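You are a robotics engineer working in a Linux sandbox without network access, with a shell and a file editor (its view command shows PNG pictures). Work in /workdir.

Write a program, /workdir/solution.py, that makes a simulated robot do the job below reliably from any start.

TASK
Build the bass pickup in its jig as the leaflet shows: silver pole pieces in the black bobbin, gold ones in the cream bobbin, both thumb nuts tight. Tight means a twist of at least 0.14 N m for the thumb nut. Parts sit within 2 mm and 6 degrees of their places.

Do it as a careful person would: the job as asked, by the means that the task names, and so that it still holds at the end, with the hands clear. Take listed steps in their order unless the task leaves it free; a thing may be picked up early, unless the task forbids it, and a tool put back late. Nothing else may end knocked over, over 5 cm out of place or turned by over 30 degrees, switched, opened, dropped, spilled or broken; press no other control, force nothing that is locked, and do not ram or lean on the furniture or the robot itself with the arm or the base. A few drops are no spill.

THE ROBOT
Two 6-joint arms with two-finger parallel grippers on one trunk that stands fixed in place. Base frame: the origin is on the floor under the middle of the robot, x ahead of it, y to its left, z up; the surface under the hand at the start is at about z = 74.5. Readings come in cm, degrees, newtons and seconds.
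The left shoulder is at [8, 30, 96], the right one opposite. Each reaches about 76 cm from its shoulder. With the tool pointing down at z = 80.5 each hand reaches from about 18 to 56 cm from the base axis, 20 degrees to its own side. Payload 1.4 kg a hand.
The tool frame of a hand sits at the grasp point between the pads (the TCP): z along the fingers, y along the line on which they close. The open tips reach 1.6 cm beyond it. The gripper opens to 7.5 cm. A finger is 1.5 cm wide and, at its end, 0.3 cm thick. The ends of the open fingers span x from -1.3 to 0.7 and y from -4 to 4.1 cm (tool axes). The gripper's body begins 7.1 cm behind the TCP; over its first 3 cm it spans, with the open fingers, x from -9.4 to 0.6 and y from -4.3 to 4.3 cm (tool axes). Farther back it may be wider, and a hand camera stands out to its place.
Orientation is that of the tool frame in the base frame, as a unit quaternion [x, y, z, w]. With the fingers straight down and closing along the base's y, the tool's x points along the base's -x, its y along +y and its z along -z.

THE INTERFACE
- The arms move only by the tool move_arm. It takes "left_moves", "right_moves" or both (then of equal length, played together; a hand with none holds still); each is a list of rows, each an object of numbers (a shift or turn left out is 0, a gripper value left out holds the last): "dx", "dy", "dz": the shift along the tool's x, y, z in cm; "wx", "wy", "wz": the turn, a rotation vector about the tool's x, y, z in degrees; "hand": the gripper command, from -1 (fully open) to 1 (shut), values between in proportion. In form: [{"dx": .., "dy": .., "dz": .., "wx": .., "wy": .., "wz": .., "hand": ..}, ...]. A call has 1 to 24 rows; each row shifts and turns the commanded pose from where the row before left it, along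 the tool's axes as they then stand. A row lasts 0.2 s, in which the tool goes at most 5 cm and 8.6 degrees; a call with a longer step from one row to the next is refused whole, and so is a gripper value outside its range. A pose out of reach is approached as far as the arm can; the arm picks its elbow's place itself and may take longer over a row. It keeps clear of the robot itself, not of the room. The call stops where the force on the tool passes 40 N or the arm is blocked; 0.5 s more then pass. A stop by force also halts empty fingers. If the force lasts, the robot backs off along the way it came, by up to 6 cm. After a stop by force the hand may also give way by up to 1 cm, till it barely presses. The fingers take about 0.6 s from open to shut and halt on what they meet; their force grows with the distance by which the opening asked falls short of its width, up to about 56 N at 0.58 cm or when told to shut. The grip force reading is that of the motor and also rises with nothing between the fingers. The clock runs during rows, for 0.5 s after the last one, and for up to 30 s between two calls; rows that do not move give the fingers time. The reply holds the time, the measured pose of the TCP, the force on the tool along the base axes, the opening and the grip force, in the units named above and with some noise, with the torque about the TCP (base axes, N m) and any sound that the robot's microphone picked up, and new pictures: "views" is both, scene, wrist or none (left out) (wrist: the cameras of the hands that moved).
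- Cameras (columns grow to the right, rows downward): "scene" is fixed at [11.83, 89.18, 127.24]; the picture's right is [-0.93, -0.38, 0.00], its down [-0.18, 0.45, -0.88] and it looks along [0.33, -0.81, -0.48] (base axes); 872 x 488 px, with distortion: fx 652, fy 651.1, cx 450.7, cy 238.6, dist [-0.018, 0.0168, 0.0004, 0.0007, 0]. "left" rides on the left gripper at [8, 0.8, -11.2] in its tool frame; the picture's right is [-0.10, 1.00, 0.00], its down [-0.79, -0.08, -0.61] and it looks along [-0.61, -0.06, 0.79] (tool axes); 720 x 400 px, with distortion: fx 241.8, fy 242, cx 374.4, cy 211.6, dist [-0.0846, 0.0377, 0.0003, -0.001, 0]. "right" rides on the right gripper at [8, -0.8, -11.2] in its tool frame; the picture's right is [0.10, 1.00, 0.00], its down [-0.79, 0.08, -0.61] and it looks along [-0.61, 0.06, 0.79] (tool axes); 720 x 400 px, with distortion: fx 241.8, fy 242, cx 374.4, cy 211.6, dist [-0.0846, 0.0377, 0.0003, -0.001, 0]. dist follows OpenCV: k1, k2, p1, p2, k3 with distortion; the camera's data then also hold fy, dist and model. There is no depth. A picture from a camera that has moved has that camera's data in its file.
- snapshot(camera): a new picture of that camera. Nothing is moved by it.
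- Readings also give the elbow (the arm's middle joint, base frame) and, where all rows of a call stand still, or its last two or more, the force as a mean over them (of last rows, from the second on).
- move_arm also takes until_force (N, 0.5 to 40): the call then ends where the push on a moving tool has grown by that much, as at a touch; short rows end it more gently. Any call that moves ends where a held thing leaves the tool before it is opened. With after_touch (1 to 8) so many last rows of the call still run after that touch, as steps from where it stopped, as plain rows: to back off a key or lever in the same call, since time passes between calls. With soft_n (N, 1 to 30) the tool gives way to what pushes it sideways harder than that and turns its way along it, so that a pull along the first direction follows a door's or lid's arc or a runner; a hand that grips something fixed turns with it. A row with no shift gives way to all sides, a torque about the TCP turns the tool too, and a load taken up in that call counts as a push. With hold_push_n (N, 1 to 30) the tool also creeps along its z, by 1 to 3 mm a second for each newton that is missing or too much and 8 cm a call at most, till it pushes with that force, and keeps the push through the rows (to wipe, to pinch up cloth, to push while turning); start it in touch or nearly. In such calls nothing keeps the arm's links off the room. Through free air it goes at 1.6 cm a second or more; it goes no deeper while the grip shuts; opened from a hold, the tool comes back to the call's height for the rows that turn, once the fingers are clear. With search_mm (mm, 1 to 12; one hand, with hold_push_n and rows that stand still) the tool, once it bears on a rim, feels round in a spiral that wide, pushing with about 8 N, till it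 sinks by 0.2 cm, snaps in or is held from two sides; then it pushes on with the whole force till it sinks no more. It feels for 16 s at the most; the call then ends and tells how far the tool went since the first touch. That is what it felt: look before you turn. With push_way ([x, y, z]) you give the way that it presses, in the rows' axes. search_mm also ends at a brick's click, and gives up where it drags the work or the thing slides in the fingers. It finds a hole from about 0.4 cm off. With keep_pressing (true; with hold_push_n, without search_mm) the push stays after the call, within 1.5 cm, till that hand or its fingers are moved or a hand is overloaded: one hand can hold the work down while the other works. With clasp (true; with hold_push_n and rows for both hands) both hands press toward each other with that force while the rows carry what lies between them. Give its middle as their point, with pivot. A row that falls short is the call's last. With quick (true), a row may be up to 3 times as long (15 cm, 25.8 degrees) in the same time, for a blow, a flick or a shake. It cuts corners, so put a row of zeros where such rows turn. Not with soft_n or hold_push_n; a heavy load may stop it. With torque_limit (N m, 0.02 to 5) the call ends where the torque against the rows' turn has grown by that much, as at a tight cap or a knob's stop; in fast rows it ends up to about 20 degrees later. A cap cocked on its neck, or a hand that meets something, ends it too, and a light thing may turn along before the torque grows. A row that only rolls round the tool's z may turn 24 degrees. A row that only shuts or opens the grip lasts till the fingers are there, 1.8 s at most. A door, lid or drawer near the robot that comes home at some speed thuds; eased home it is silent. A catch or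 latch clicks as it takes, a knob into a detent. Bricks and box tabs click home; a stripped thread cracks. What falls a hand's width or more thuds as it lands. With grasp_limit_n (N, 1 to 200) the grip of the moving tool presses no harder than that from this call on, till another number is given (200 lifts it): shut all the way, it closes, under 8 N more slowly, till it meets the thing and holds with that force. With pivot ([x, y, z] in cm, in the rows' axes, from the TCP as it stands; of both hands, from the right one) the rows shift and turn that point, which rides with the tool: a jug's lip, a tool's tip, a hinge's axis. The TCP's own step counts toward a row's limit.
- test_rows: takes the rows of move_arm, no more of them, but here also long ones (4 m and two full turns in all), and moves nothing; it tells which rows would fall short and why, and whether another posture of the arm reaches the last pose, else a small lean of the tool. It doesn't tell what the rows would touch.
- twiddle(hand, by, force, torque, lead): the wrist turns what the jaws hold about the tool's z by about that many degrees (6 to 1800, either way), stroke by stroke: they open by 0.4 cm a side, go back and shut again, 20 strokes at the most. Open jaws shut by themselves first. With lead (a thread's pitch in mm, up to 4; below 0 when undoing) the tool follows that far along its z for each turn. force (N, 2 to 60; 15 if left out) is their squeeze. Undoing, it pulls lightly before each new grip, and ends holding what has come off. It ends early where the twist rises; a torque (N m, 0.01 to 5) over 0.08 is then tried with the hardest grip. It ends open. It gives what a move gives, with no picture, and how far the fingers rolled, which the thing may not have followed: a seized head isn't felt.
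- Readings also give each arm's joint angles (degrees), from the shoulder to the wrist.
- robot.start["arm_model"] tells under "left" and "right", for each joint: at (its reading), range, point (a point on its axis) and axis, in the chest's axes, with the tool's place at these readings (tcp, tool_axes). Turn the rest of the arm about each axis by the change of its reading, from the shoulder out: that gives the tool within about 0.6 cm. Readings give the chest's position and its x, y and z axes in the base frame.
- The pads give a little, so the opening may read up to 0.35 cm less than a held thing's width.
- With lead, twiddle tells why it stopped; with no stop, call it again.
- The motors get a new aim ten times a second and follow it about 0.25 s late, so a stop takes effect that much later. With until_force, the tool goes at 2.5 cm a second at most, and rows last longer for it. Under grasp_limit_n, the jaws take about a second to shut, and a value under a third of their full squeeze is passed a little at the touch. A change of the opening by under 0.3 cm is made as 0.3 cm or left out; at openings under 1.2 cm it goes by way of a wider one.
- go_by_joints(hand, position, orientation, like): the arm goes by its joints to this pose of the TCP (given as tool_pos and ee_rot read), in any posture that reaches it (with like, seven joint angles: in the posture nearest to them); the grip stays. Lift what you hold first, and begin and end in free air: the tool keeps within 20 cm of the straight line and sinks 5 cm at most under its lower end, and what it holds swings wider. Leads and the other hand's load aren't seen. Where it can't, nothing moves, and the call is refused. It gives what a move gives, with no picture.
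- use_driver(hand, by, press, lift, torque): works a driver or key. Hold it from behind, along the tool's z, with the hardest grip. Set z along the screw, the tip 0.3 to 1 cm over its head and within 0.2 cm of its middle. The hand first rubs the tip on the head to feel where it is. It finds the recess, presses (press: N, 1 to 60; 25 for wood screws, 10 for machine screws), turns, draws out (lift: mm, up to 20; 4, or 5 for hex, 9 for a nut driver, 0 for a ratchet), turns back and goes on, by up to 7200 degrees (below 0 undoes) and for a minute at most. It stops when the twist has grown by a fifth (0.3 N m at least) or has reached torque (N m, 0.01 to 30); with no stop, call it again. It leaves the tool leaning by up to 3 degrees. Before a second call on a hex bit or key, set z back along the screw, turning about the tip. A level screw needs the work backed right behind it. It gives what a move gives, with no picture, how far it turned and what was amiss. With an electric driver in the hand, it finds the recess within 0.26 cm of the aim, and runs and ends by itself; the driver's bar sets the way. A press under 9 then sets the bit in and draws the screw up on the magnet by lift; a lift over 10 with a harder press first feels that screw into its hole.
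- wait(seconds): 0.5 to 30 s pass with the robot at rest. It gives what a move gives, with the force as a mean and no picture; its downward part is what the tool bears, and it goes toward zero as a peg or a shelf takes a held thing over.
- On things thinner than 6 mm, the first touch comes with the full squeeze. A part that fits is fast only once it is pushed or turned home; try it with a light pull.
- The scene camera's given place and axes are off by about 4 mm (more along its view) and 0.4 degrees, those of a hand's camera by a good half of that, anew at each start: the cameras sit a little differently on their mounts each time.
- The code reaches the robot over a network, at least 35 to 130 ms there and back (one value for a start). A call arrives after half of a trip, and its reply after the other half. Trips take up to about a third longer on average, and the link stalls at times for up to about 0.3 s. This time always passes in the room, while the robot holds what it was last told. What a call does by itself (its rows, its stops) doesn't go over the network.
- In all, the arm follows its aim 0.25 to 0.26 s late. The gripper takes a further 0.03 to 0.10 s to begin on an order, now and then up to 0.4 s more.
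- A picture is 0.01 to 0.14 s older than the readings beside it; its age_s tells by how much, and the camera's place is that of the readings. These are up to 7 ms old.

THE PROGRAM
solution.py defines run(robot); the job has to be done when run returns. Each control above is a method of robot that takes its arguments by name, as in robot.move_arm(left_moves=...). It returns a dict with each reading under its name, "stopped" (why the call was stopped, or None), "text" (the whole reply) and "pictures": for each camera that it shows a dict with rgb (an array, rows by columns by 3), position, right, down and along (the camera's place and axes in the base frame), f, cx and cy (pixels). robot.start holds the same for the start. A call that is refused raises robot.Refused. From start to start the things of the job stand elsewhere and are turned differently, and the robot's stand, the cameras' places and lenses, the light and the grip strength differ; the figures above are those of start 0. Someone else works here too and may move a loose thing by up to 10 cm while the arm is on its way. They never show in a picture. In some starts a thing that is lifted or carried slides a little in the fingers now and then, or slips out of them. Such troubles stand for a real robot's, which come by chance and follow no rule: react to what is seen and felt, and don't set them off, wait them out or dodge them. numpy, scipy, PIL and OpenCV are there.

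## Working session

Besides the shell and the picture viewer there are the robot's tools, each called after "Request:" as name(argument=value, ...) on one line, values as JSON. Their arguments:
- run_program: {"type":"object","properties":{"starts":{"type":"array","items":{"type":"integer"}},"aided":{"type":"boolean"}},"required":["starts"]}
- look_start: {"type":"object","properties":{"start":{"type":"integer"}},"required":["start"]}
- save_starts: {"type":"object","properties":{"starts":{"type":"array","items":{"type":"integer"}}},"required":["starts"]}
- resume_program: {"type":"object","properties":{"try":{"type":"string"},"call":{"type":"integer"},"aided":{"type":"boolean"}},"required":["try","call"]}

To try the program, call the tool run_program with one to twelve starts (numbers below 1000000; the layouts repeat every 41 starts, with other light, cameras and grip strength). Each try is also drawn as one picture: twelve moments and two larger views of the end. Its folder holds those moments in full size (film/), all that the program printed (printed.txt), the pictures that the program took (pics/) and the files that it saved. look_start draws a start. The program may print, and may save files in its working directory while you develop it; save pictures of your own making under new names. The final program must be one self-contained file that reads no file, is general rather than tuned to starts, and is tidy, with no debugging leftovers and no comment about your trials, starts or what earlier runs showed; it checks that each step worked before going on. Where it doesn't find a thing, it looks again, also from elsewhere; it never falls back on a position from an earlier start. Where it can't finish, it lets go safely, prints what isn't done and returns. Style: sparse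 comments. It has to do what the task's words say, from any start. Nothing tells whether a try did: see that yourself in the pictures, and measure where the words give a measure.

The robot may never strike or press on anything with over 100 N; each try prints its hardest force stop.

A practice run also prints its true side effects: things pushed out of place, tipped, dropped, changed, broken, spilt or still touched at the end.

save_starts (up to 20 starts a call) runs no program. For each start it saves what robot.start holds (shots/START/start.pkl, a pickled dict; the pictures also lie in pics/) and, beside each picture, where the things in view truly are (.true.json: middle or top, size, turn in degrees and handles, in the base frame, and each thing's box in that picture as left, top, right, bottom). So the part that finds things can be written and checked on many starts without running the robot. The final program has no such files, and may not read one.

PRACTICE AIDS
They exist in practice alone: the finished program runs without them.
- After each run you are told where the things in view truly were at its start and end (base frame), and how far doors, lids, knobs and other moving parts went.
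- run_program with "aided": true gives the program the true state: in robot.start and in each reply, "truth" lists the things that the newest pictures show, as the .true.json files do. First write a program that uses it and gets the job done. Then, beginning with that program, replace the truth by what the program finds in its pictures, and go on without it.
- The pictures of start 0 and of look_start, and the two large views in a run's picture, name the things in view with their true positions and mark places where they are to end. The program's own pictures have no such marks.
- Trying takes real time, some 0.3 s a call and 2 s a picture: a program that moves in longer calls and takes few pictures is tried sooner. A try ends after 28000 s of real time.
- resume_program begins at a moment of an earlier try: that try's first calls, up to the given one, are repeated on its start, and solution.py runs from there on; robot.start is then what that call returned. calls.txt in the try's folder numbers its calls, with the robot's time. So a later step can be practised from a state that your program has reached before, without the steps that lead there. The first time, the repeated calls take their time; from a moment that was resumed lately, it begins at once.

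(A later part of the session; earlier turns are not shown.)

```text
truly, at the end (base frame, cm): wound bobbin middle [55.7, 14.0, 76.0], turned -97.0 degrees; pole piece middle [45.5, 25.2, 76.5], turned 150.0 degrees; pole piece middle [42.1, -18.9, 76.5], turned 68.0 degrees; pole piece middle [43.0, 3.4, 76.5], turned 105.0 degrees; pole piece middle [54.0, 7.0, 76.5], turned 78.0 degrees; wound bobbin middle [68.8, 10.6, 75.7], turned -90.0 degrees; pole piece middle [42.4, -15.8, 76.5], turned -42.0 degrees; pole piece middle [46.5, -33.3, 76.5], turned -156.0 degrees; pole piece middle [35.5, -17.0, 75.6], turned -134.0 degrees; pole piece middle [44.2, 9.0, 76.5], turned 176.0 degrees; bass pickup cover middle [63.3, -12.9, 76.4], turned 104.0 degrees; thumb nut middle [47.7, -8.5, 76.5], turned 174.0 degrees; thumb nut middle [50.7, -15.7, 76.5], turned 140.0 degrees; pickup baseplate middle [54.5, -5.0, 78.2], turned -90.0 degrees; yellow band t-shirt middle [56.2, 45.8, 78.0], its own corners (two of the hem, then the upper outer ends) [[60.4, 48.4, 74.6], [56.5, 44.7, 74.6], [44.9, 48.5, 74.6], [53.2, 49.4, 74.6]], the middle of its top edge [53.0, 47.9, 80.3], 16% lying open; pickup kit board middle [54.5, -5.0, 76.1], turned -90.0 degrees
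Traceback (most recent call last):
  File "solution.py", line 4, in run
    import job; job.ATTEMPTS=4; play(begin(robot),1)
                                     ~~~~~^^^^^^^
  File "/workdir/snap/xp.py", line 53, in begin
    keep_views(); w=Wrap(robot); j=Job(w,locate_board(w)); j.take_stock(j.survey()); save(j,'s00'); return j
                                                                        ~~~~~~~~^^
  File "/workdir/snap/rig.py", line 95, in survey
    arm = self.use(hand)
  File "/workdir/snap/rig.py", line 26, in use
    self.park(self.arms[other])
    ~~~~~~~~~^^^^^^^^^^^^^^^^^^
  File "/workdir/snap/rig.py", line 34, in park
    self.travel(arm, inv(self.board) @ frame(tool(40 * s, 0), (23, 44 * s, 99)))
    ~~~~~~~~~~~^^^^^^^^^^^^^^^^^^^^^^^^^^^^^^^^^^^^^^^^^^^^^^^^^^^^^^^^^^^^^^^^^
  File "/workdir/snap/rig.py", line 40, in travel
    stops = [arm.joints_for(raised(T, max(height - T[2, 3], 0))) for T in (start, goal)]
             ~~~~~~~~~~~~~~^^^^^^^^^^^^^^^^^^^^^^^^^^^^^^^^^^^^^
  File "/workdir/snap/arm.py", line 208, in joints_for
    return np.clip(joints(self.hand, self.reading_for(T))[0], JOINT_LOW - 1, JOINT_HIGH + 1)
                                     ^^^^^^^^^^^^^^^^
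AttributeError: 'Arm' object has no attribute 'reading_for'

start 187: the program crashed; ended at 3 s after 2 calls; force stops 0; side effects: none; picture: runs/067_start187/film.png
truly, at the start (base frame, cm): wound bobbin middle [48.0, 37.0, 75.9], turned 94.0 degrees; pole piece middle [50.4, 21.7, 76.5], turned -156.0 degrees; pole piece middle [46.7, -21.2, 76.5], turned 156.0 degrees; pole piece middle [42.7, 27.4, 75.6], turned -21.0 degrees; pole piece middle [50.5, 13.0, 76.5], turned -146.0 degrees; wound bobbin middle [75.0, 8.4, 75.1], turned 87.0 degrees; pole piece middle [40.9, -2.7, 75.6], turned -8.0 degrees; pole piece middle [49.8, -3.6, 76.5], turned -85.0 degrees; pole piece middle [46.8, -16.5, 76.5], turned -73.0 degrees; pole piece middle [50.5, 9.3, 76.5], turned 17.0 degrees; bass pickup cover middle [67.1, -16.8, 76.4], turned -112.0 degrees; thumb nut middle [51.3, 0.4, 76.5], turned -127.0 degrees; thumb nut middle [58.8, -13.3, 76.5], turned -162.0 degrees; pickup baseplate middle [59.5, 5.0, 78.2], turned -90.0 degrees; pickup kit board middle [59.5, 5.0, 76.1], turned -90.0 degrees
truly, at the end (base frame, cm): wound bobbin middle [48.0, 37.0, 75.9], turned 94.0 degrees; pole piece middle [50.4, 21.7, 76.5], turned -156.0 degrees; pole piece middle [46.7, -21.2, 76.5], turned 156.0 degrees; pole piece middle [42.7, 27.4, 75.6], turned -21.0 degrees; pole piece middle [50.5, 13.0, 76.5], turned -146.0 degrees; wound bobbin middle [75.0, 8.4, 75.1], turned 87.0 degrees; pole piece middle [40.9, -2.7, 75.6], turned -8.0 degrees; pole piece middle [49.8, -3.6, 76.5], turned -85.0 degrees; pole piece middle [46.8, -16.5, 76.5], turned -73.0 degrees; pole piece middle [50.5, 9.3, 76.5], turned 17.0 degrees; bass pickup cover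 middle [67.1, -16.8, 76.4], turned -112.0 degrees; thumb nut middle [51.3, 0.4, 76.5], turned -127.0 degrees; thumb nut middle [58.8, -13.3, 76.5], turned -162.0 degrees; pickup baseplate middle [59.5, 5.0, 78.2], turned -90.0 degrees; pickup kit board middle [59.5, 5.0, 76.1], turned -90.0 degrees
Traceback (most recent call last):
  File "solution.py", line 4, in run
    import job; job.ATTEMPTS=4; play(begin(robot),1)
                                     ~~~~~^^^^^^^
  File "/workdir/snap/xp.py", line 53, in begin
    keep_views(); w=Wrap(robot); j=Job(w,locate_board(w)); j.take_stock(j.survey()); save(j,'s00'); return j
                                                                        ~~~~~~~~^^
  File "/workdir/snap/rig.py", line 95, in survey
    arm = self.use(hand)
  File "/workdir/snap/rig.py", line 26, in use
    self.park(self.arms[other])
    ~~~~~~~~~^^^^^^^^^^^^^^^^^^
  File "/workdir/snap/rig.py", line 34, in park
    self.travel(arm, inv(self.board) @ frame(tool(40 * s, 0), (23, 44 * s, 99)))
    ~~~~~~~~~~~^^^^^^^^^^^^^^^^^^^^^^^^^^^^^^^^^^^^^^^^^^^^^^^^^^^^^^^^^^^^^^^^^
  File "/workdir/snap/rig.py", line 40, in travel
    stops = [arm.joints_for(raised(T, max(height - T[2, 3], 0))) for T in (start, goal)]
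             ~~~~~~~~~~~~~~^^^^^^^^^^^^^^^^^^^^^^^^^^^^^^^^^^^^^
  File "/workdir/snap/arm.py", line 208, in joints_for
    return np.clip(joints(self.hand, self.reading_for(T))[0], JOINT_LOW - 1, JOINT_HIGH + 1)
                                     ^^^^^^^^^^^^^^^^
AttributeError: 'Arm' object has no attribute 'reading_for'

start 188: the program crashed; ended at 3 s after 2 calls; force stops 0; side effects: none; picture: runs/067_start188/film.png
truly, at the start (base frame, cm): wound bobbin middle [36.8, 21.3, 75.1], turned 86.0 degrees; pole piece middle [51.4, 39.0, 75.6], turned -77.0 degrees; pole piece middle [54.0, -4.5, 76.5], turned -84.0 degrees; pole piece middle [49.7, 16.6, 76.5], turned -8.0 degrees; pole piece middle [49.8, 10.7, 76.5], turned -16.0 degrees; wound bobbin middle [71.9, 14.0, 76.0], turned 141.0 degrees; pole piece middle [46.2, -20.3, 76.5], turned 92.0 degrees; pole piece middle [50.0, -2.6, 76.5], turned 124.0 degrees; pole piece middle [45.0, -12.5, 75.6], turned -5.0 degrees; pole piece middle [49.6, 13.3, 76.5], turned -124.0 degrees; bass pickup cover middle [67.0, -15.0, 76.4], turned -95.0 degrees; thumb nut middle [47.7, -28.1, 75.5], turned -98.0 degrees; thumb nut middle [59.0, -19.9, 76.5], turned 24.0 degrees; pickup baseplate middle [59.5, 5.0, 78.2], turned -90.0 degrees; pickup kit board middle [59.5, 5.0, 76.1], turned -90.0 degrees
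truly, at the end (base frame, cm): wound bobbin middle [36.8, 21.3, 75.1], turned 86.0 degrees; pole piece middle [51.4, 39.0, 75.6], turned -77.0 degrees; pole piece middle [54.0, -4.5, 76.5], turned -84.0 degrees; pole piece middle [49.7, 16.6, 76.5], turned -8.0 degrees; pole piece middle [49.8, 10.7, 76.5], turned -16.0 degrees; wound bobbin middle [71.9, 14.0, 76.0], turned 141.0 degrees; pole piece middle [46.2, -20.3, 76.5], turned 92.0 degrees; pole piece middle [50.0, -2.6, 76.5], turned 124.0 degrees; pole piece middle [45.0, -12.5, 75.6], turned -5.0 degrees; pole piece middle [49.6, 13.3, 76.5], turned -124.0 degrees; bass pickup cover middle [67.0, -15.0, 76.4], turned -95.0 degrees; thumb nut middle [47.7, -28.1, 75.5], turned -98.0 degrees; thumb nut middle [59.0, -19.9, 76.5], turned 24.0 degrees; pickup baseplate middle [59.5, 5.0, 78.2], turned -90.0 degrees; pickup kit board middle [59.5, 5.0, 76.1], turned -90.0 degrees
Traceback (most recent call last):
  File "solution.py", line 4, in run
    import job; job.ATTEMPTS=4; play(begin(robot),1)
                                     ~~~~~^^^^^^^
  File "/workdir/snap/xp.py", line 53, in begin
    keep_views(); w=Wrap(robot); j=Job(w,locate_board(w)); j.take_stock(j.survey()); save(j,'s00'); return j
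                                                                        ~~~~~~~~^^
  File "/workdir/snap/rig.py", line 95, in survey
    arm = self.use(hand)
  File "/workdir/snap/rig.py", line 26, in use
    self.park(self.arms[other])
    ~~~~~~~~~^^^^^^^^^^^^^^^^^^
  File "/workdir/snap/rig.py", line 34, in park
    self.travel(arm, inv(self.board) @ frame(tool(40 * s, 0), (23, 44 * s, 99)))
    ~~~~~~~~~~~^^^^^^^^^^^^^^^^^^^^^^^^^^^^^^^^^^^^^^^^^^^^^^^^^^^^^^^^^^^^^^^^^
  File "/workdir/snap/rig.py", line 40, in travel
    stops = [arm.joints_for(raised(T, max(height - T[2, 3], 0))) for T in (start, goal)]
             ~~~~~~~~~~~~~~^^^^^^^^^^^^^^^^^^^^^^^^^^^^^^^^^^^^^
  File "/workdir/snap/arm.py", line 208, in joints_for
    return np.clip(joints(self.hand, self.reading_for(T))[0], JOINT_LOW - 1, JOINT_HIGH + 1)
                                     ^^^^^^^^^^^^^^^^
AttributeError: 'Arm' object has no attribute 'reading_for'

start 189: the program crashed; ended at 3 s after 2 calls; force stops 0; side effects: none; picture: runs/067_start189/film.png
truly, at the start (base frame, cm): wound bobbin middle [51.5, 35.0, 75.1], turned 38.0 degrees; pole piece middle [53.1, 20.7, 76.5], turned 93.0 degrees; pole piece middle [49.8, -7.1, 75.0], turned -87.0 degrees; pole piece middle [50.1, 20.8, 75.6], turned -61.0 degrees; pole piece middle [43.9, 24.8, 75.6], turned -94.0 degrees; wound bobbin middle [72.7, 9.8, 76.0], turned 47.0 degrees; pole piece middle [52.2, -31.8, 75.6], turned 51.0 degrees; pole piece middle [50.1, -20.7, 75.6], turned 165.0 degrees; pole piece middle [49.8, -10.9, 75.0], turned -88.0 degrees; pole piece middle [51.7, 6.4, 76.5], turned -154.0 degrees; bass pickup cover middle [70.4, -16.2, 76.4], turned 93.0 degrees; thumb nut middle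 [64.4, -22.8, 76.5], turned 98.0 degrees; thumb nut middle [64.0, -27.4, 76.5], turned -128.0 degrees; pickup baseplate middle [64.5, 0.0, 78.2], turned -90.0 degrees; pickup kit board middle [64.5, 0.0, 76.1], turned -90.0 degrees
truly, at the end (base frame, cm): wound bobbin middle [51.5, 35.0, 75.1], turned 38.0 degrees; pole piece middle [53.1, 20.7, 76.5], turned 93.0 degrees; pole piece middle [49.8, -7.1, 75.0], turned -87.0 degrees; pole piece middle [50.1, 20.8, 75.6], turned -61.0 degrees; pole piece middle [43.9, 24.8, 75.6], turned -94.0 degrees; wound bobbin middle [72.7, 9.8, 76.0], turned 47.0 degrees; pole piece middle [52.2, -31.8, 75.6], turned 51.0 degrees; pole piece middle [50.1, -20.7, 75.6], turned 165.0 degrees; pole piece middle [49.8, -10.9, 75.0], turned -88.0 degrees; pole piece middle [51.7, 6.4, 76.5], turned -154.0 degrees; bass pickup cover middle [70.4, -16.2, 76.4], turned 93.0 degrees; thumb nut middle [64.4, -22.8, 76.5], turned 98.0 degrees; thumb nut middle [64.0, -27.4, 76.5], turned -128.0 degrees; pickup baseplate middle [64.5, 0.0, 78.2], turned -90.0 degrees; pickup kit board middle [64.5, 0.0, 76.1], turned -90.0 degrees
Traceback (most recent call last):
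  File "solution.py", line 4, in run
    import job; job.ATTEMPTS=4; play(begin(robot),1)
                                     ~~~~~^^^^^^^
  File "/workdir/snap/xp.py", line 53, in begin
    keep_views(); w=Wrap(robot); j=Job(w,locate_board(w)); j.take_stock(j.survey()); save(j,'s00'); return j
                                                                        ~~~~~~~~^^
  File "/workdir/snap/rig.py", line 95, in survey
    arm = self.use(hand)
  File "/workdir/snap/rig.py", line 26, in use
    self.park(self.arms[other])
    ~~~~~~~~~^^^^^^^^^^^^^^^^^^
  File "/workdir/snap/rig.py", line 34, in park
    self.travel(arm, inv(self.board) @ frame(tool(40 * s, 0), (23, 44 * s, 99)))
    ~~~~~~~~~~~^^^^^^^^^^^^^^^^^^^^^^^^^^^^^^^^^^^^^^^^^^^^^^^^^^^^^^^^^^^^^^^^^
  File "/workdir/snap/rig.py", line 40, in travel
    stops = [arm.joints_for(raised(T, max(height - T[2, 3], 0))) for T in (start, goal)]
             ~~~~~~~~~~~~~~^^^^^^^^^^^^^^^^^^^^^^^^^^^^^^^^^^^^^
  File "/workdir/snap/arm.py", line 208, in joints_for
    return np.clip(joints(self.hand, self.reading_for(T))[0], JOINT_LOW - 1, JOINT_HIGH + 1)
                                     ^^^^^^^^^^^^^^^^
AttributeError: 'Arm' object has no attribute 'reading_for'

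start 191: the program crashed; ended at 3 s after 2 calls; force stops 0; side effects: none; picture: runs/067_start191/film.png
truly, at the start (base frame, cm): wound bobbin middle [45.9, 35.0, 75.6], turned -94.0 degrees; pole piece middle [36.2, 14.2, 75.6], turned -165.0 degrees; pole piece middle [45.7, -19.6, 76.5], turned 149.0 degrees; pole piece middle [46.7, 7.1, 76.5], turned -155.0 degrees; pole piece middle [41.3, 12.0, 76.5], turned 66.0 degrees; wound bobbin middle [65.7, -0.9, 76.0], turned -6.0 degrees; pole piece middle [44.9, -30.5, 76.5], turned 11.0 degrees; pole piece middle [47.3, -8.0, 76.5], turned 19.0 degrees; pole piece middle [38.3, -8.1, 75.6], turned -72.0 degrees; pole piece middle [39.8, 5.3, 75.0], turned -92.0 degrees; bass pickup cover middle [63.6, -18.0, 76.4], turned 58.0 degrees; thumb nut middle [46.4, -0.7, 76.5], turned 99.0 degrees; thumb nut middle [52.0, -9.8, 76.5], turned -3.0 degrees; pickup baseplate middle [54.5, 0.0, 78.2], turned -90.0 degrees; pickup kit board middle [54.5, 0.0, 76.1], turned -90.0 degrees
truly, at the end (base frame, cm): wound bobbin middle [45.9, 35.0, 75.6], turned -94.0 degrees; pole piece middle [36.2, 14.2, 75.6], turned -165.0 degrees; pole piece middle [45.7, -19.6, 76.5], turned 149.0 degrees; pole piece middle [46.7, 7.1, 76.5], turned -155.0 degrees; pole piece middle [41.3, 12.0, 76.5], turned 66.0 degrees; wound bobbin middle [65.7, -0.9, 76.0], turned -6.0 degrees; pole piece middle [44.9, -30.5, 76.5], turned 11.0 degrees; pole piece middle [47.3, -8.0, 76.5], turned 19.0 degrees; pole piece middle [38.3, -8.1, 75.6], turned -72.0 degrees; pole piece middle [39.8, 5.3, 75.0], turned -92.0 degrees; bass pickup cover middle [63.6, -18.0, 76.4], turned 58.0 degrees; thumb nut middle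 [46.4, -0.7, 76.5], turned 99.0 degrees; thumb nut middle [52.0, -9.8, 76.5], turned -3.0 degrees; pickup baseplate middle [54.5, 0.0, 78.2], turned -90.0 degrees; pickup kit board middle [54.5, 0.0, 76.1], turned -90.0 degrees
Traceback (most recent call last):
  File "solution.py", line 4, in run
    import job; job.ATTEMPTS=4; play(begin(robot),1)
                                     ~~~~~^^^^^^^
  File "/workdir/snap/xp.py", line 53, in begin
    keep_views(); w=Wrap(robot); j=Job(w,locate_board(w)); j.take_stock(j.survey()); save(j,'s00'); return j
                                                                        ~~~~~~~~^^
  File "/workdir/snap/rig.py", line 95, in survey
    arm = self.use(hand)
  File "/workdir/snap/rig.py", line 26, in use
    self.park(self.arms[other])
    ~~~~~~~~~^^^^^^^^^^^^^^^^^^
  File "/workdir/snap/rig.py", line 34, in park
    self.travel(arm, inv(self.board) @ frame(tool(40 * s, 0), (23, 44 * s, 99)))
    ~~~~~~~~~~~^^^^^^^^^^^^^^^^^^^^^^^^^^^^^^^^^^^^^^^^^^^^^^^^^^^^^^^^^^^^^^^^^
  File "/workdir/snap/rig.py", line 40, in travel
    stops = [arm.joints_for(raised(T, max(height - T[2, 3], 0))) for T in (start, goal)]
             ~~~~~~~~~~~~~~^^^^^^^^^^^^^^^^^^^^^^^^^^^^^^^^^^^^^
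  File "/workdir/snap/arm.py", line 208, in joints_for
    return np.clip(joints(self.hand, self.reading_for(T))[0], JOINT_LOW - 1, JOINT_HIGH + 1)
                                     ^^^^^^^^^^^^^^^^
AttributeError: 'Arm' object has no attribute 'reading_for'

start 193: the program crashed; ended at 3 s after 2 calls; force stops 0; side effects: none; picture: runs/067_start193/film.png
truly, at the start (base frame, cm): wound bobbin middle [46.1, 8.1, 75.1], turned 24.0 degrees; pole piece middle [59.0, 28.6, 75.6], turned 162.0 degrees; pole piece middle [42.2, -17.3, 75.6], turned -63.0 degrees; pole piece middle [54.6, 30.3, 75.6], turned 48.0 degrees; pole piece middle [54.6, 4.1, 76.5], turned 154.0 degrees; wound bobbin middle [78.8, 12.7, 75.8], turned -97.0 degrees; pole piece middle [49.8, -35.9, 75.0], turned -79.0 degrees; pole piece middle [52.3, -11.3, 76.5], turned 49.0 degrees; pole piece middle [40.8, -12.6, 75.6], turned -131.0 degrees; pole piece middle [51.1, 22.8, 76.5], turned 21.0 degrees; bass pickup cover middle [76.4, -22.5, 76.4], turned -72.0 degrees; thumb nut middle [64.3, -26.7, 76.5], turned 76.0 degrees; thumb nut middle [53.9, -5.5, 76.5], turned -39.0 degrees; pickup baseplate middle [64.5, -5.0, 78.2], turned -90.0 degrees; pickup kit board middle [64.5, -5.0, 76.1], turned -90.0 degrees
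truly, at the end (base frame, cm): wound bobbin middle [46.1, 8.1, 75.1], turned 24.0 degrees; pole piece middle [59.0, 28.6, 75.6], turned 162.0 degrees; pole piece middle [42.2, -17.3, 75.6], turned -63.0 degrees; pole piece middle [54.6, 30.3, 75.6], turned 48.0 degrees; pole piece middle [54.6, 4.1, 76.5], turned 154.0 degrees; wound bobbin middle [78.8, 12.7, 75.8], turned -97.0 degrees; pole piece middle [49.8, -35.9, 75.0], turned -79.0 degrees; pole piece middle [52.3, -11.3, 76.5], turned 49.0 degrees; pole piece middle [40.8, -12.6, 75.6], turned -131.0 degrees; pole piece middle [51.1, 22.8, 76.5], turned 21.0 degrees; bass pickup cover middle [76.4, -22.5, 76.4], turned -72.0 degrees; thumb nut middle [64.3, -26.7, 76.5], turned 76.0 degrees; thumb nut middle [53.9, -5.5, 76.5], turned -39.0 degrees; pickup baseplate middle [64.5, -5.0, 78.2], turned -90.0 degrees; pickup kit board middle [64.5, -5.0, 76.1], turned -90.0 degrees
Traceback (most recent call last):
  File "solution.py", line 4, in run
    import job; job.ATTEMPTS=4; play(begin(robot),1)
                                     ~~~~~^^^^^^^
  File "/workdir/snap/xp.py", line 53, in begin
    keep_views(); w=Wrap(robot); j=Job(w,locate_board(w)); j.take_stock(j.survey()); save(j,'s00'); return j
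                                                                        ~~~~~~~~^^
  File "/workdir/snap/rig.py", line 95, in survey
    arm = self.use(hand)
  File "/workdir/snap/rig.py", line 26, in use
    self.park(self.arms[other])
    ~~~~~~~~~^^^^^^^^^^^^^^^^^^
  File "/workdir/snap/rig.py", line 34, in park
    self.travel(arm, inv(self.board) @ frame(tool(40 * s, 0), (23, 44 * s, 99)))
    ~~~~~~~~~~~^^^^^^^^^^^^^^^^^^^^^^^^^^^^^^^^^^^^^^^^^^^^^^^^^^^^^^^^^^^^^^^^^
  File "/workdir/snap/rig.py", line 40, in travel
    stops = [arm.joints_for(raised(T, max(height - T[2, 3], 0))) for T in (start, goal)]
             ~~~~~~~~~~~~~~^^^^^^^^^^^^^^^^^^^^^^^^^^^^^^^^^^^^^
  File "/workdir/snap/arm.py", line 208, in joints_for
    return np.clip(joints(self.hand, self.reading_for(T))[0], JOINT_LOW - 1, JOINT_HIGH + 1)
                                     ^^^^^^^^^^^^^^^^
AttributeError: 'Arm' object has no attribute 'reading_for'

start 197: the program crashed; ended at 3 s after 2 calls; force stops 0; side effects: none; picture: runs/067_start197/film.png
truly, at the start (base frame, cm): wound bobbin middle [46.7, 7.6, 76.0], turned 24.0 degrees; pole piece middle [49.4, 29.1, 76.5], turned 80.0 degrees; pole piece middle [37.6, -19.7, 75.6], turned 108.0 degrees; pole piece middle [46.8, 18.4, 76.5], turned 21.0 degrees; pole piece middle [42.0, 19.4, 75.6], turned -164.0 degrees; wound bobbin middle [74.2, 13.3, 75.7], turned 84.0 degrees; pole piece middle [48.5, -16.1, 76.5], turned 175.0 degrees; pole piece middle [48.5, -12.8, 76.5], turned 62.0 degrees; pole piece middle [45.9, -32.0, 75.6], turned -79.0 degrees; pole piece middle [48.9, 21.0, 76.5], turned 112.0 degrees; bass pickup cover middle [71.9, -4.9, 76.4], turned -102.0 degrees; thumb nut middle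 [45.4, -2.6, 75.8], turned 123.0 degrees; thumb nut middle [48.2, 0.1, 76.5], turned -89.0 degrees; pickup baseplate middle [59.5, 0.0, 78.2], turned -90.0 degrees; pickup kit board middle [59.5, 0.0, 76.1], turned -90.0 degrees
truly, at the end (base frame, cm): wound bobbin middle [46.7, 7.6, 76.0], turned 24.0 degrees; pole piece middle [49.4, 29.1, 76.5], turned 80.0 degrees; pole piece middle [37.6, -19.7, 75.6], turned 108.0 degrees; pole piece middle [46.8, 18.4, 76.5], turned 21.0 degrees; pole piece middle [42.0, 19.4, 75.6], turned -164.0 degrees; wound bobbin middle [74.2, 13.3, 75.7], turned 84.0 degrees; pole piece middle [48.5, -16.1, 76.5], turned 175.0 degrees; pole piece middle [48.5, -12.8, 76.5], turned 62.0 degrees; pole piece middle [45.9, -32.0, 75.6], turned -79.0 degrees; pole piece middle [48.9, 21.0, 76.5], turned 112.0 degrees; bass pickup cover middle [71.9, -4.9, 76.4], turned -102.0 degrees; thumb nut middle [45.4, -2.6, 75.8], turned 123.0 degrees; thumb nut middle [48.2, 0.1, 76.5], turned -89.0 degrees; pickup baseplate middle [59.5, 0.0, 78.2], turned -90.0 degrees; pickup kit board middle [59.5, 0.0, 76.1], turned -90.0 degrees
Traceback (most recent call last):
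  File "solution.py", line 4, in run
    import job; job.ATTEMPTS=4; play(begin(robot),1)
                                     ~~~~~^^^^^^^
  File "/workdir/snap/xp.py", line 53, in begin
    keep_views(); w=Wrap(robot); j=Job(w,locate_board(w)); j.take_stock(j.survey()); save(j,'s00'); return j
                                                                        ~~~~~~~~^^
  File "/workdir/snap/rig.py", line 95, in survey
    arm = self.use(hand)
  File "/workdir/snap/rig.py", line 26, in use
    self.park(self.arms[other])
    ~~~~~~~~~^^^^^^^^^^^^^^^^^^
  File "/workdir/snap/rig.py", line 34, in park
    self.travel(arm, inv(self.board) @ frame(tool(40 * s, 0), (23, 44 * s, 99)))
    ~~~~~~~~~~~^^^^^^^^^^^^^^^^^^^^^^^^^^^^^^^^^^^^^^^^^^^^^^^^^^^^^^^^^^^^^^^^^
  File "/workdir/snap/rig.py", line 40, in travel
    stops = [arm.joints_for(raised(T, max(height - T[2, 3], 0))) for T in (start, goal)]
             ~~~~~~~~~~~~~~^^^^^^^^^^^^^^^^^^^^^^^^^^^^^^^^^^^^^
  File "/workdir/snap/arm.py", line 208, in joints_for
    return np.clip(joints(self.hand, self.reading_for(T))[0], JOINT_LOW - 1, JOINT_HIGH + 1)
                                     ^^^^^^^^^^^^^^^^
AttributeError: 'Arm' object has no attribute 'reading_for'

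start 202: the program crashed; ended at 3 s after 2 calls; force stops 0; side effects: none; picture: runs/067_start202/film.png
truly, at the start (base frame, cm): wound bobbin middle [40.8, 8.2, 76.0], turned 34.0 degrees; pole piece middle [51.6, 7.1, 76.5], turned -32.0 degrees; pole piece middle [42.5, -15.8, 76.5], turned -173.0 degrees; pole piece middle [43.6, 16.4, 76.5], turned 72.0 degrees; pole piece middle [49.1, -0.4, 76.5], turned -120.0 degrees; wound bobbin middle [67.2, -2.1, 76.0], turned 83.0 degrees; pole piece middle [44.7, -13.1, 76.5], turned 6.0 degrees; pole piece middle [42.0, -31.8, 76.5], turned -139.0 degrees; pole piece middle [46.9, -11.3, 76.5], turned -3.0 degrees; pole piece middle [51.5, 4.2, 76.5], turned 26.0 degrees; bass pickup cover middle [62.0, -25.0, 76.4], turned -95.0 degrees; thumb nut middle [50.0, -14.8, 76.4], turned -19.0 degrees; thumb nut middle [53.5, -19.6, 76.4], turned -59.0 degrees; pickup baseplate middle [54.5, -5.0, 78.2], turned -90.0 degrees; pickup kit board middle [54.5, -5.0, 76.1], turned -90.0 degrees
truly, at the end (base frame, cm): wound bobbin middle [40.8, 8.2, 76.0], turned 34.0 degrees; pole piece middle [51.6, 7.1, 76.5], turned -32.0 degrees; pole piece middle [42.5, -15.8, 76.5], turned -173.0 degrees; pole piece middle [43.6, 16.4, 76.5], turned 72.0 degrees; pole piece middle [49.1, -0.4, 76.5], turned -120.0 degrees; wound bobbin middle [67.2, -2.1, 76.0], turned 83.0 degrees; pole piece middle [44.7, -13.1, 76.5], turned 6.0 degrees; pole piece middle [42.0, -31.8, 76.5], turned -139.0 degrees; pole piece middle [46.9, -11.3, 76.5], turned -3.0 degrees; pole piece middle [51.5, 4.2, 76.5], turned 26.0 degrees; bass pickup cover middle [62.0, -25.0, 76.4], turned -95.0 degrees; thumb nut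 middle [50.0, -14.8, 76.4], turned -19.0 degrees; thumb nut middle [53.5, -19.6, 76.4], turned -59.0 degrees; pickup baseplate middle [54.5, -5.0, 78.2], turned -90.0 degrees; pickup kit board middle [54.5, -5.0, 76.1], turned -90.0 degrees
Traceback (most recent call last):
  File "solution.py", line 4, in run
    import job; job.ATTEMPTS=4; play(begin(robot),1)
                                     ~~~~~^^^^^^^
  File "/workdir/snap/xp.py", line 53, in begin
    keep_views(); w=Wrap(robot); j=Job(w,locate_board(w)); j.take_stock(j.survey()); save(j,'s00'); return j
                                                                        ~~~~~~~~^^
  File "/workdir/snap/rig.py", line 95, in survey
    arm = self.use(hand)
  File "/workdir/snap/rig.py", line 26, in use
    self.park(self.arms[other])
    ~~~~~~~~~^^^^^^^^^^^^^^^^^^
  File "/workdir/snap/rig.py", line 34, in park
    self.travel(arm, inv(self.board) @ frame(tool(40 * s, 0), (23, 44 * s, 99)))
    ~~~~~~~~~~~^^^^^^^^^^^^^^^^^^^^^^^^^^^^^^^^^^^^^^^^^^^^^^^^^^^^^^^^^^^^^^^^^
  File "/workdir/snap/rig.py", line 40, in travel
    stops = [arm.joints_for(raised(T, max(height - T[2, 3], 0))) for T in (start, goal)]
             ~~~~~~~~~~~~~~^^^^^^^^^^^^^^^^^^^^^^^^^^^^^^^^^^^^^
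  File "/workdir/snap/arm.py", line 208, in joints_for
    return np.clip(joints(self.hand, self.reading_for(T))[0], JOINT_LOW - 1, JOINT_HIGH + 1)
                                     ^^^^^^^^^^^^^^^^
AttributeError: 'Arm' object has no attribute 'reading_for'

start 228: the program crashed; ended at 3 s after 2 calls; force stops 0; side effects: none; picture: runs/067_start228/film.png
truly, at the start (base frame, cm): wound bobbin middle [48.0, 37.0, 75.9], turned 93.0 degrees; pole piece middle [50.4, 21.7, 76.5], turned -156.0 degrees; pole piece middle [46.7, -21.2, 76.5], turned 156.0 degrees; pole piece middle [42.7, 27.3, 75.6], turned -21.0 degrees; pole piece middle [50.5, 13.0, 76.5], turned -146.0 degrees; wound bobbin middle [75.0, 8.4, 75.1], turned 87.0 degrees; pole piece middle [40.9, -2.7, 75.6], turned -8.0 degrees; pole piece middle [49.8, -3.6, 76.5], turned -85.0 degrees; pole piece middle [46.8, -16.5, 76.5], turned -73.0 degrees; pole piece middle [50.5, 9.3, 76.5], turned 17.0 degrees; bass pickup cover middle [67.1, -16.8, 76.4], turned -112.0 degrees; thumb nut middle [51.3, 0.4, 76.5], turned -127.0 degrees; thumb nut middle [58.8, -13.3, 76.5], turned -162.0 degrees; pickup baseplate middle [59.5, 5.0, 78.2], turned -90.0 degrees; pickup kit board middle [59.5, 5.0, 76.1], turned -90.0 degrees
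truly, at the end (base frame, cm): wound bobbin middle [48.0, 37.0, 75.9], turned 93.0 degrees; pole piece middle [50.4, 21.7, 76.5], turned -156.0 degrees; pole piece middle [46.7, -21.2, 76.5], turned 156.0 degrees; pole piece middle [42.7, 27.3, 75.6], turned -21.0 degrees; pole piece middle [50.5, 13.0, 76.5], turned -146.0 degrees; wound bobbin middle [75.0, 8.4, 75.1], turned 87.0 degrees; pole piece middle [40.9, -2.7, 75.6], turned -8.0 degrees; pole piece middle [49.8, -3.6, 76.5], turned -85.0 degrees; pole piece middle [46.8, -16.5, 76.5], turned -73.0 degrees; pole piece middle [50.5, 9.3, 76.5], turned 17.0 degrees; bass pickup cover middle [67.1, -16.8, 76.4], turned -112.0 degrees; thumb nut middle [51.3, 0.4, 76.5], turned -127.0 degrees; thumb nut middle [58.8, -13.3, 76.5], turned -162.0 degrees; pickup baseplate middle [59.5, 5.0, 78.2], turned -90.0 degrees; pickup kit board middle [59.5, 5.0, 76.1], turned -90.0 degrees
Traceback (most recent call last):
  File "solution.py", line 4, in run
    import job; job.ATTEMPTS=4; play(begin(robot),1)
                                     ~~~~~^^^^^^^
  File "/workdir/snap/xp.py", line 53, in begin
    keep_views(); w=Wrap(robot); j=Job(w,locate_board(w)); j.take_stock(j.survey()); save(j,'s00'); return j
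                                                                        ~~~~~~~~^^
  File "/workdir/snap/rig.py", line 95, in survey
    arm = self.use(hand)
  File "/workdir/snap/rig.py", line 26, in use
    self.park(self.arms[other])
    ~~~~~~~~~^^^^^^^^^^^^^^^^^^
  File "/workdir/snap/rig.py", line 34, in park
    self.travel(arm, inv(self.board) @ frame(tool(40 * s, 0), (23, 44 * s, 99)))
    ~~~~~~~~~~~^^^^^^^^^^^^^^^^^^^^^^^^^^^^^^^^^^^^^^^^^^^^^^^^^^^^^^^^^^^^^^^^^
  File "/workdir/snap/rig.py", line 40, in travel
    stops = [arm.joints_for(raised(T, max(height - T[2, 3], 0))) for T in (start, goal)]
             ~~~~~~~~~~~~~~^^^^^^^^^^^^^^^^^^^^^^^^^^^^^^^^^^^^^
  File "/workdir/snap/arm.py", line 208, in joints_for
    return np.clip(joints(self.hand, self.reading_for(T))[0], JOINT_LOW - 1, JOINT_HIGH + 1)
                                     ^^^^^^^^^^^^^^^^
AttributeError: 'Arm' object has no attribute 'reading_for'
```

```bash
cd /workdir; ./lg 067 "^rough|^push|closed|Trying|<<<|Error" 150 | sed 's/  */ /g'
```

```text
== 067_start168
== 067_start170
== 067_start182
== 067_start183
== 067_start187
== 067_start188
== 067_start189
== 067_start191
== 067_start193
== 067_start197
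== 067_start202
== 067_start228
```

```bash
cd /workdir; wc -l src/*.py; grep -n "def joints_for\|reading_for\|def true_joints\|def joint_errors" src/*.py
```

```text
   262 src/arm.py
   402 src/bench.py
    89 src/board.py
    36 src/build.py
    44 src/cam.py
    22 src/clear.py
    28 src/dbg.py
   227 src/detect.py
    47 src/dev.py
   114 src/edges.py
    25 src/ex.py
   363 src/job.py
    80 src/kin.py
    17 src/mont.py
   198 src/plan.py
    12 src/rect.py
    98 src/rig.py
    81 src/room.py
   204 src/shapes.py
    83 src/xp.py
  2432 total
src/arm.py:76:    def joint_errors(self, x, torques):
src/arm.py:91:    def true_joints(self, T):
src/arm.py:96:    def joints_for(self, T):
src/arm.py:207:    def joints_for(self, T):
src/arm.py:208:        return np.clip(joints(self.hand, self.reading_for(T))[0], JOINT_LOW - 1, JOINT_HIGH + 1)
```

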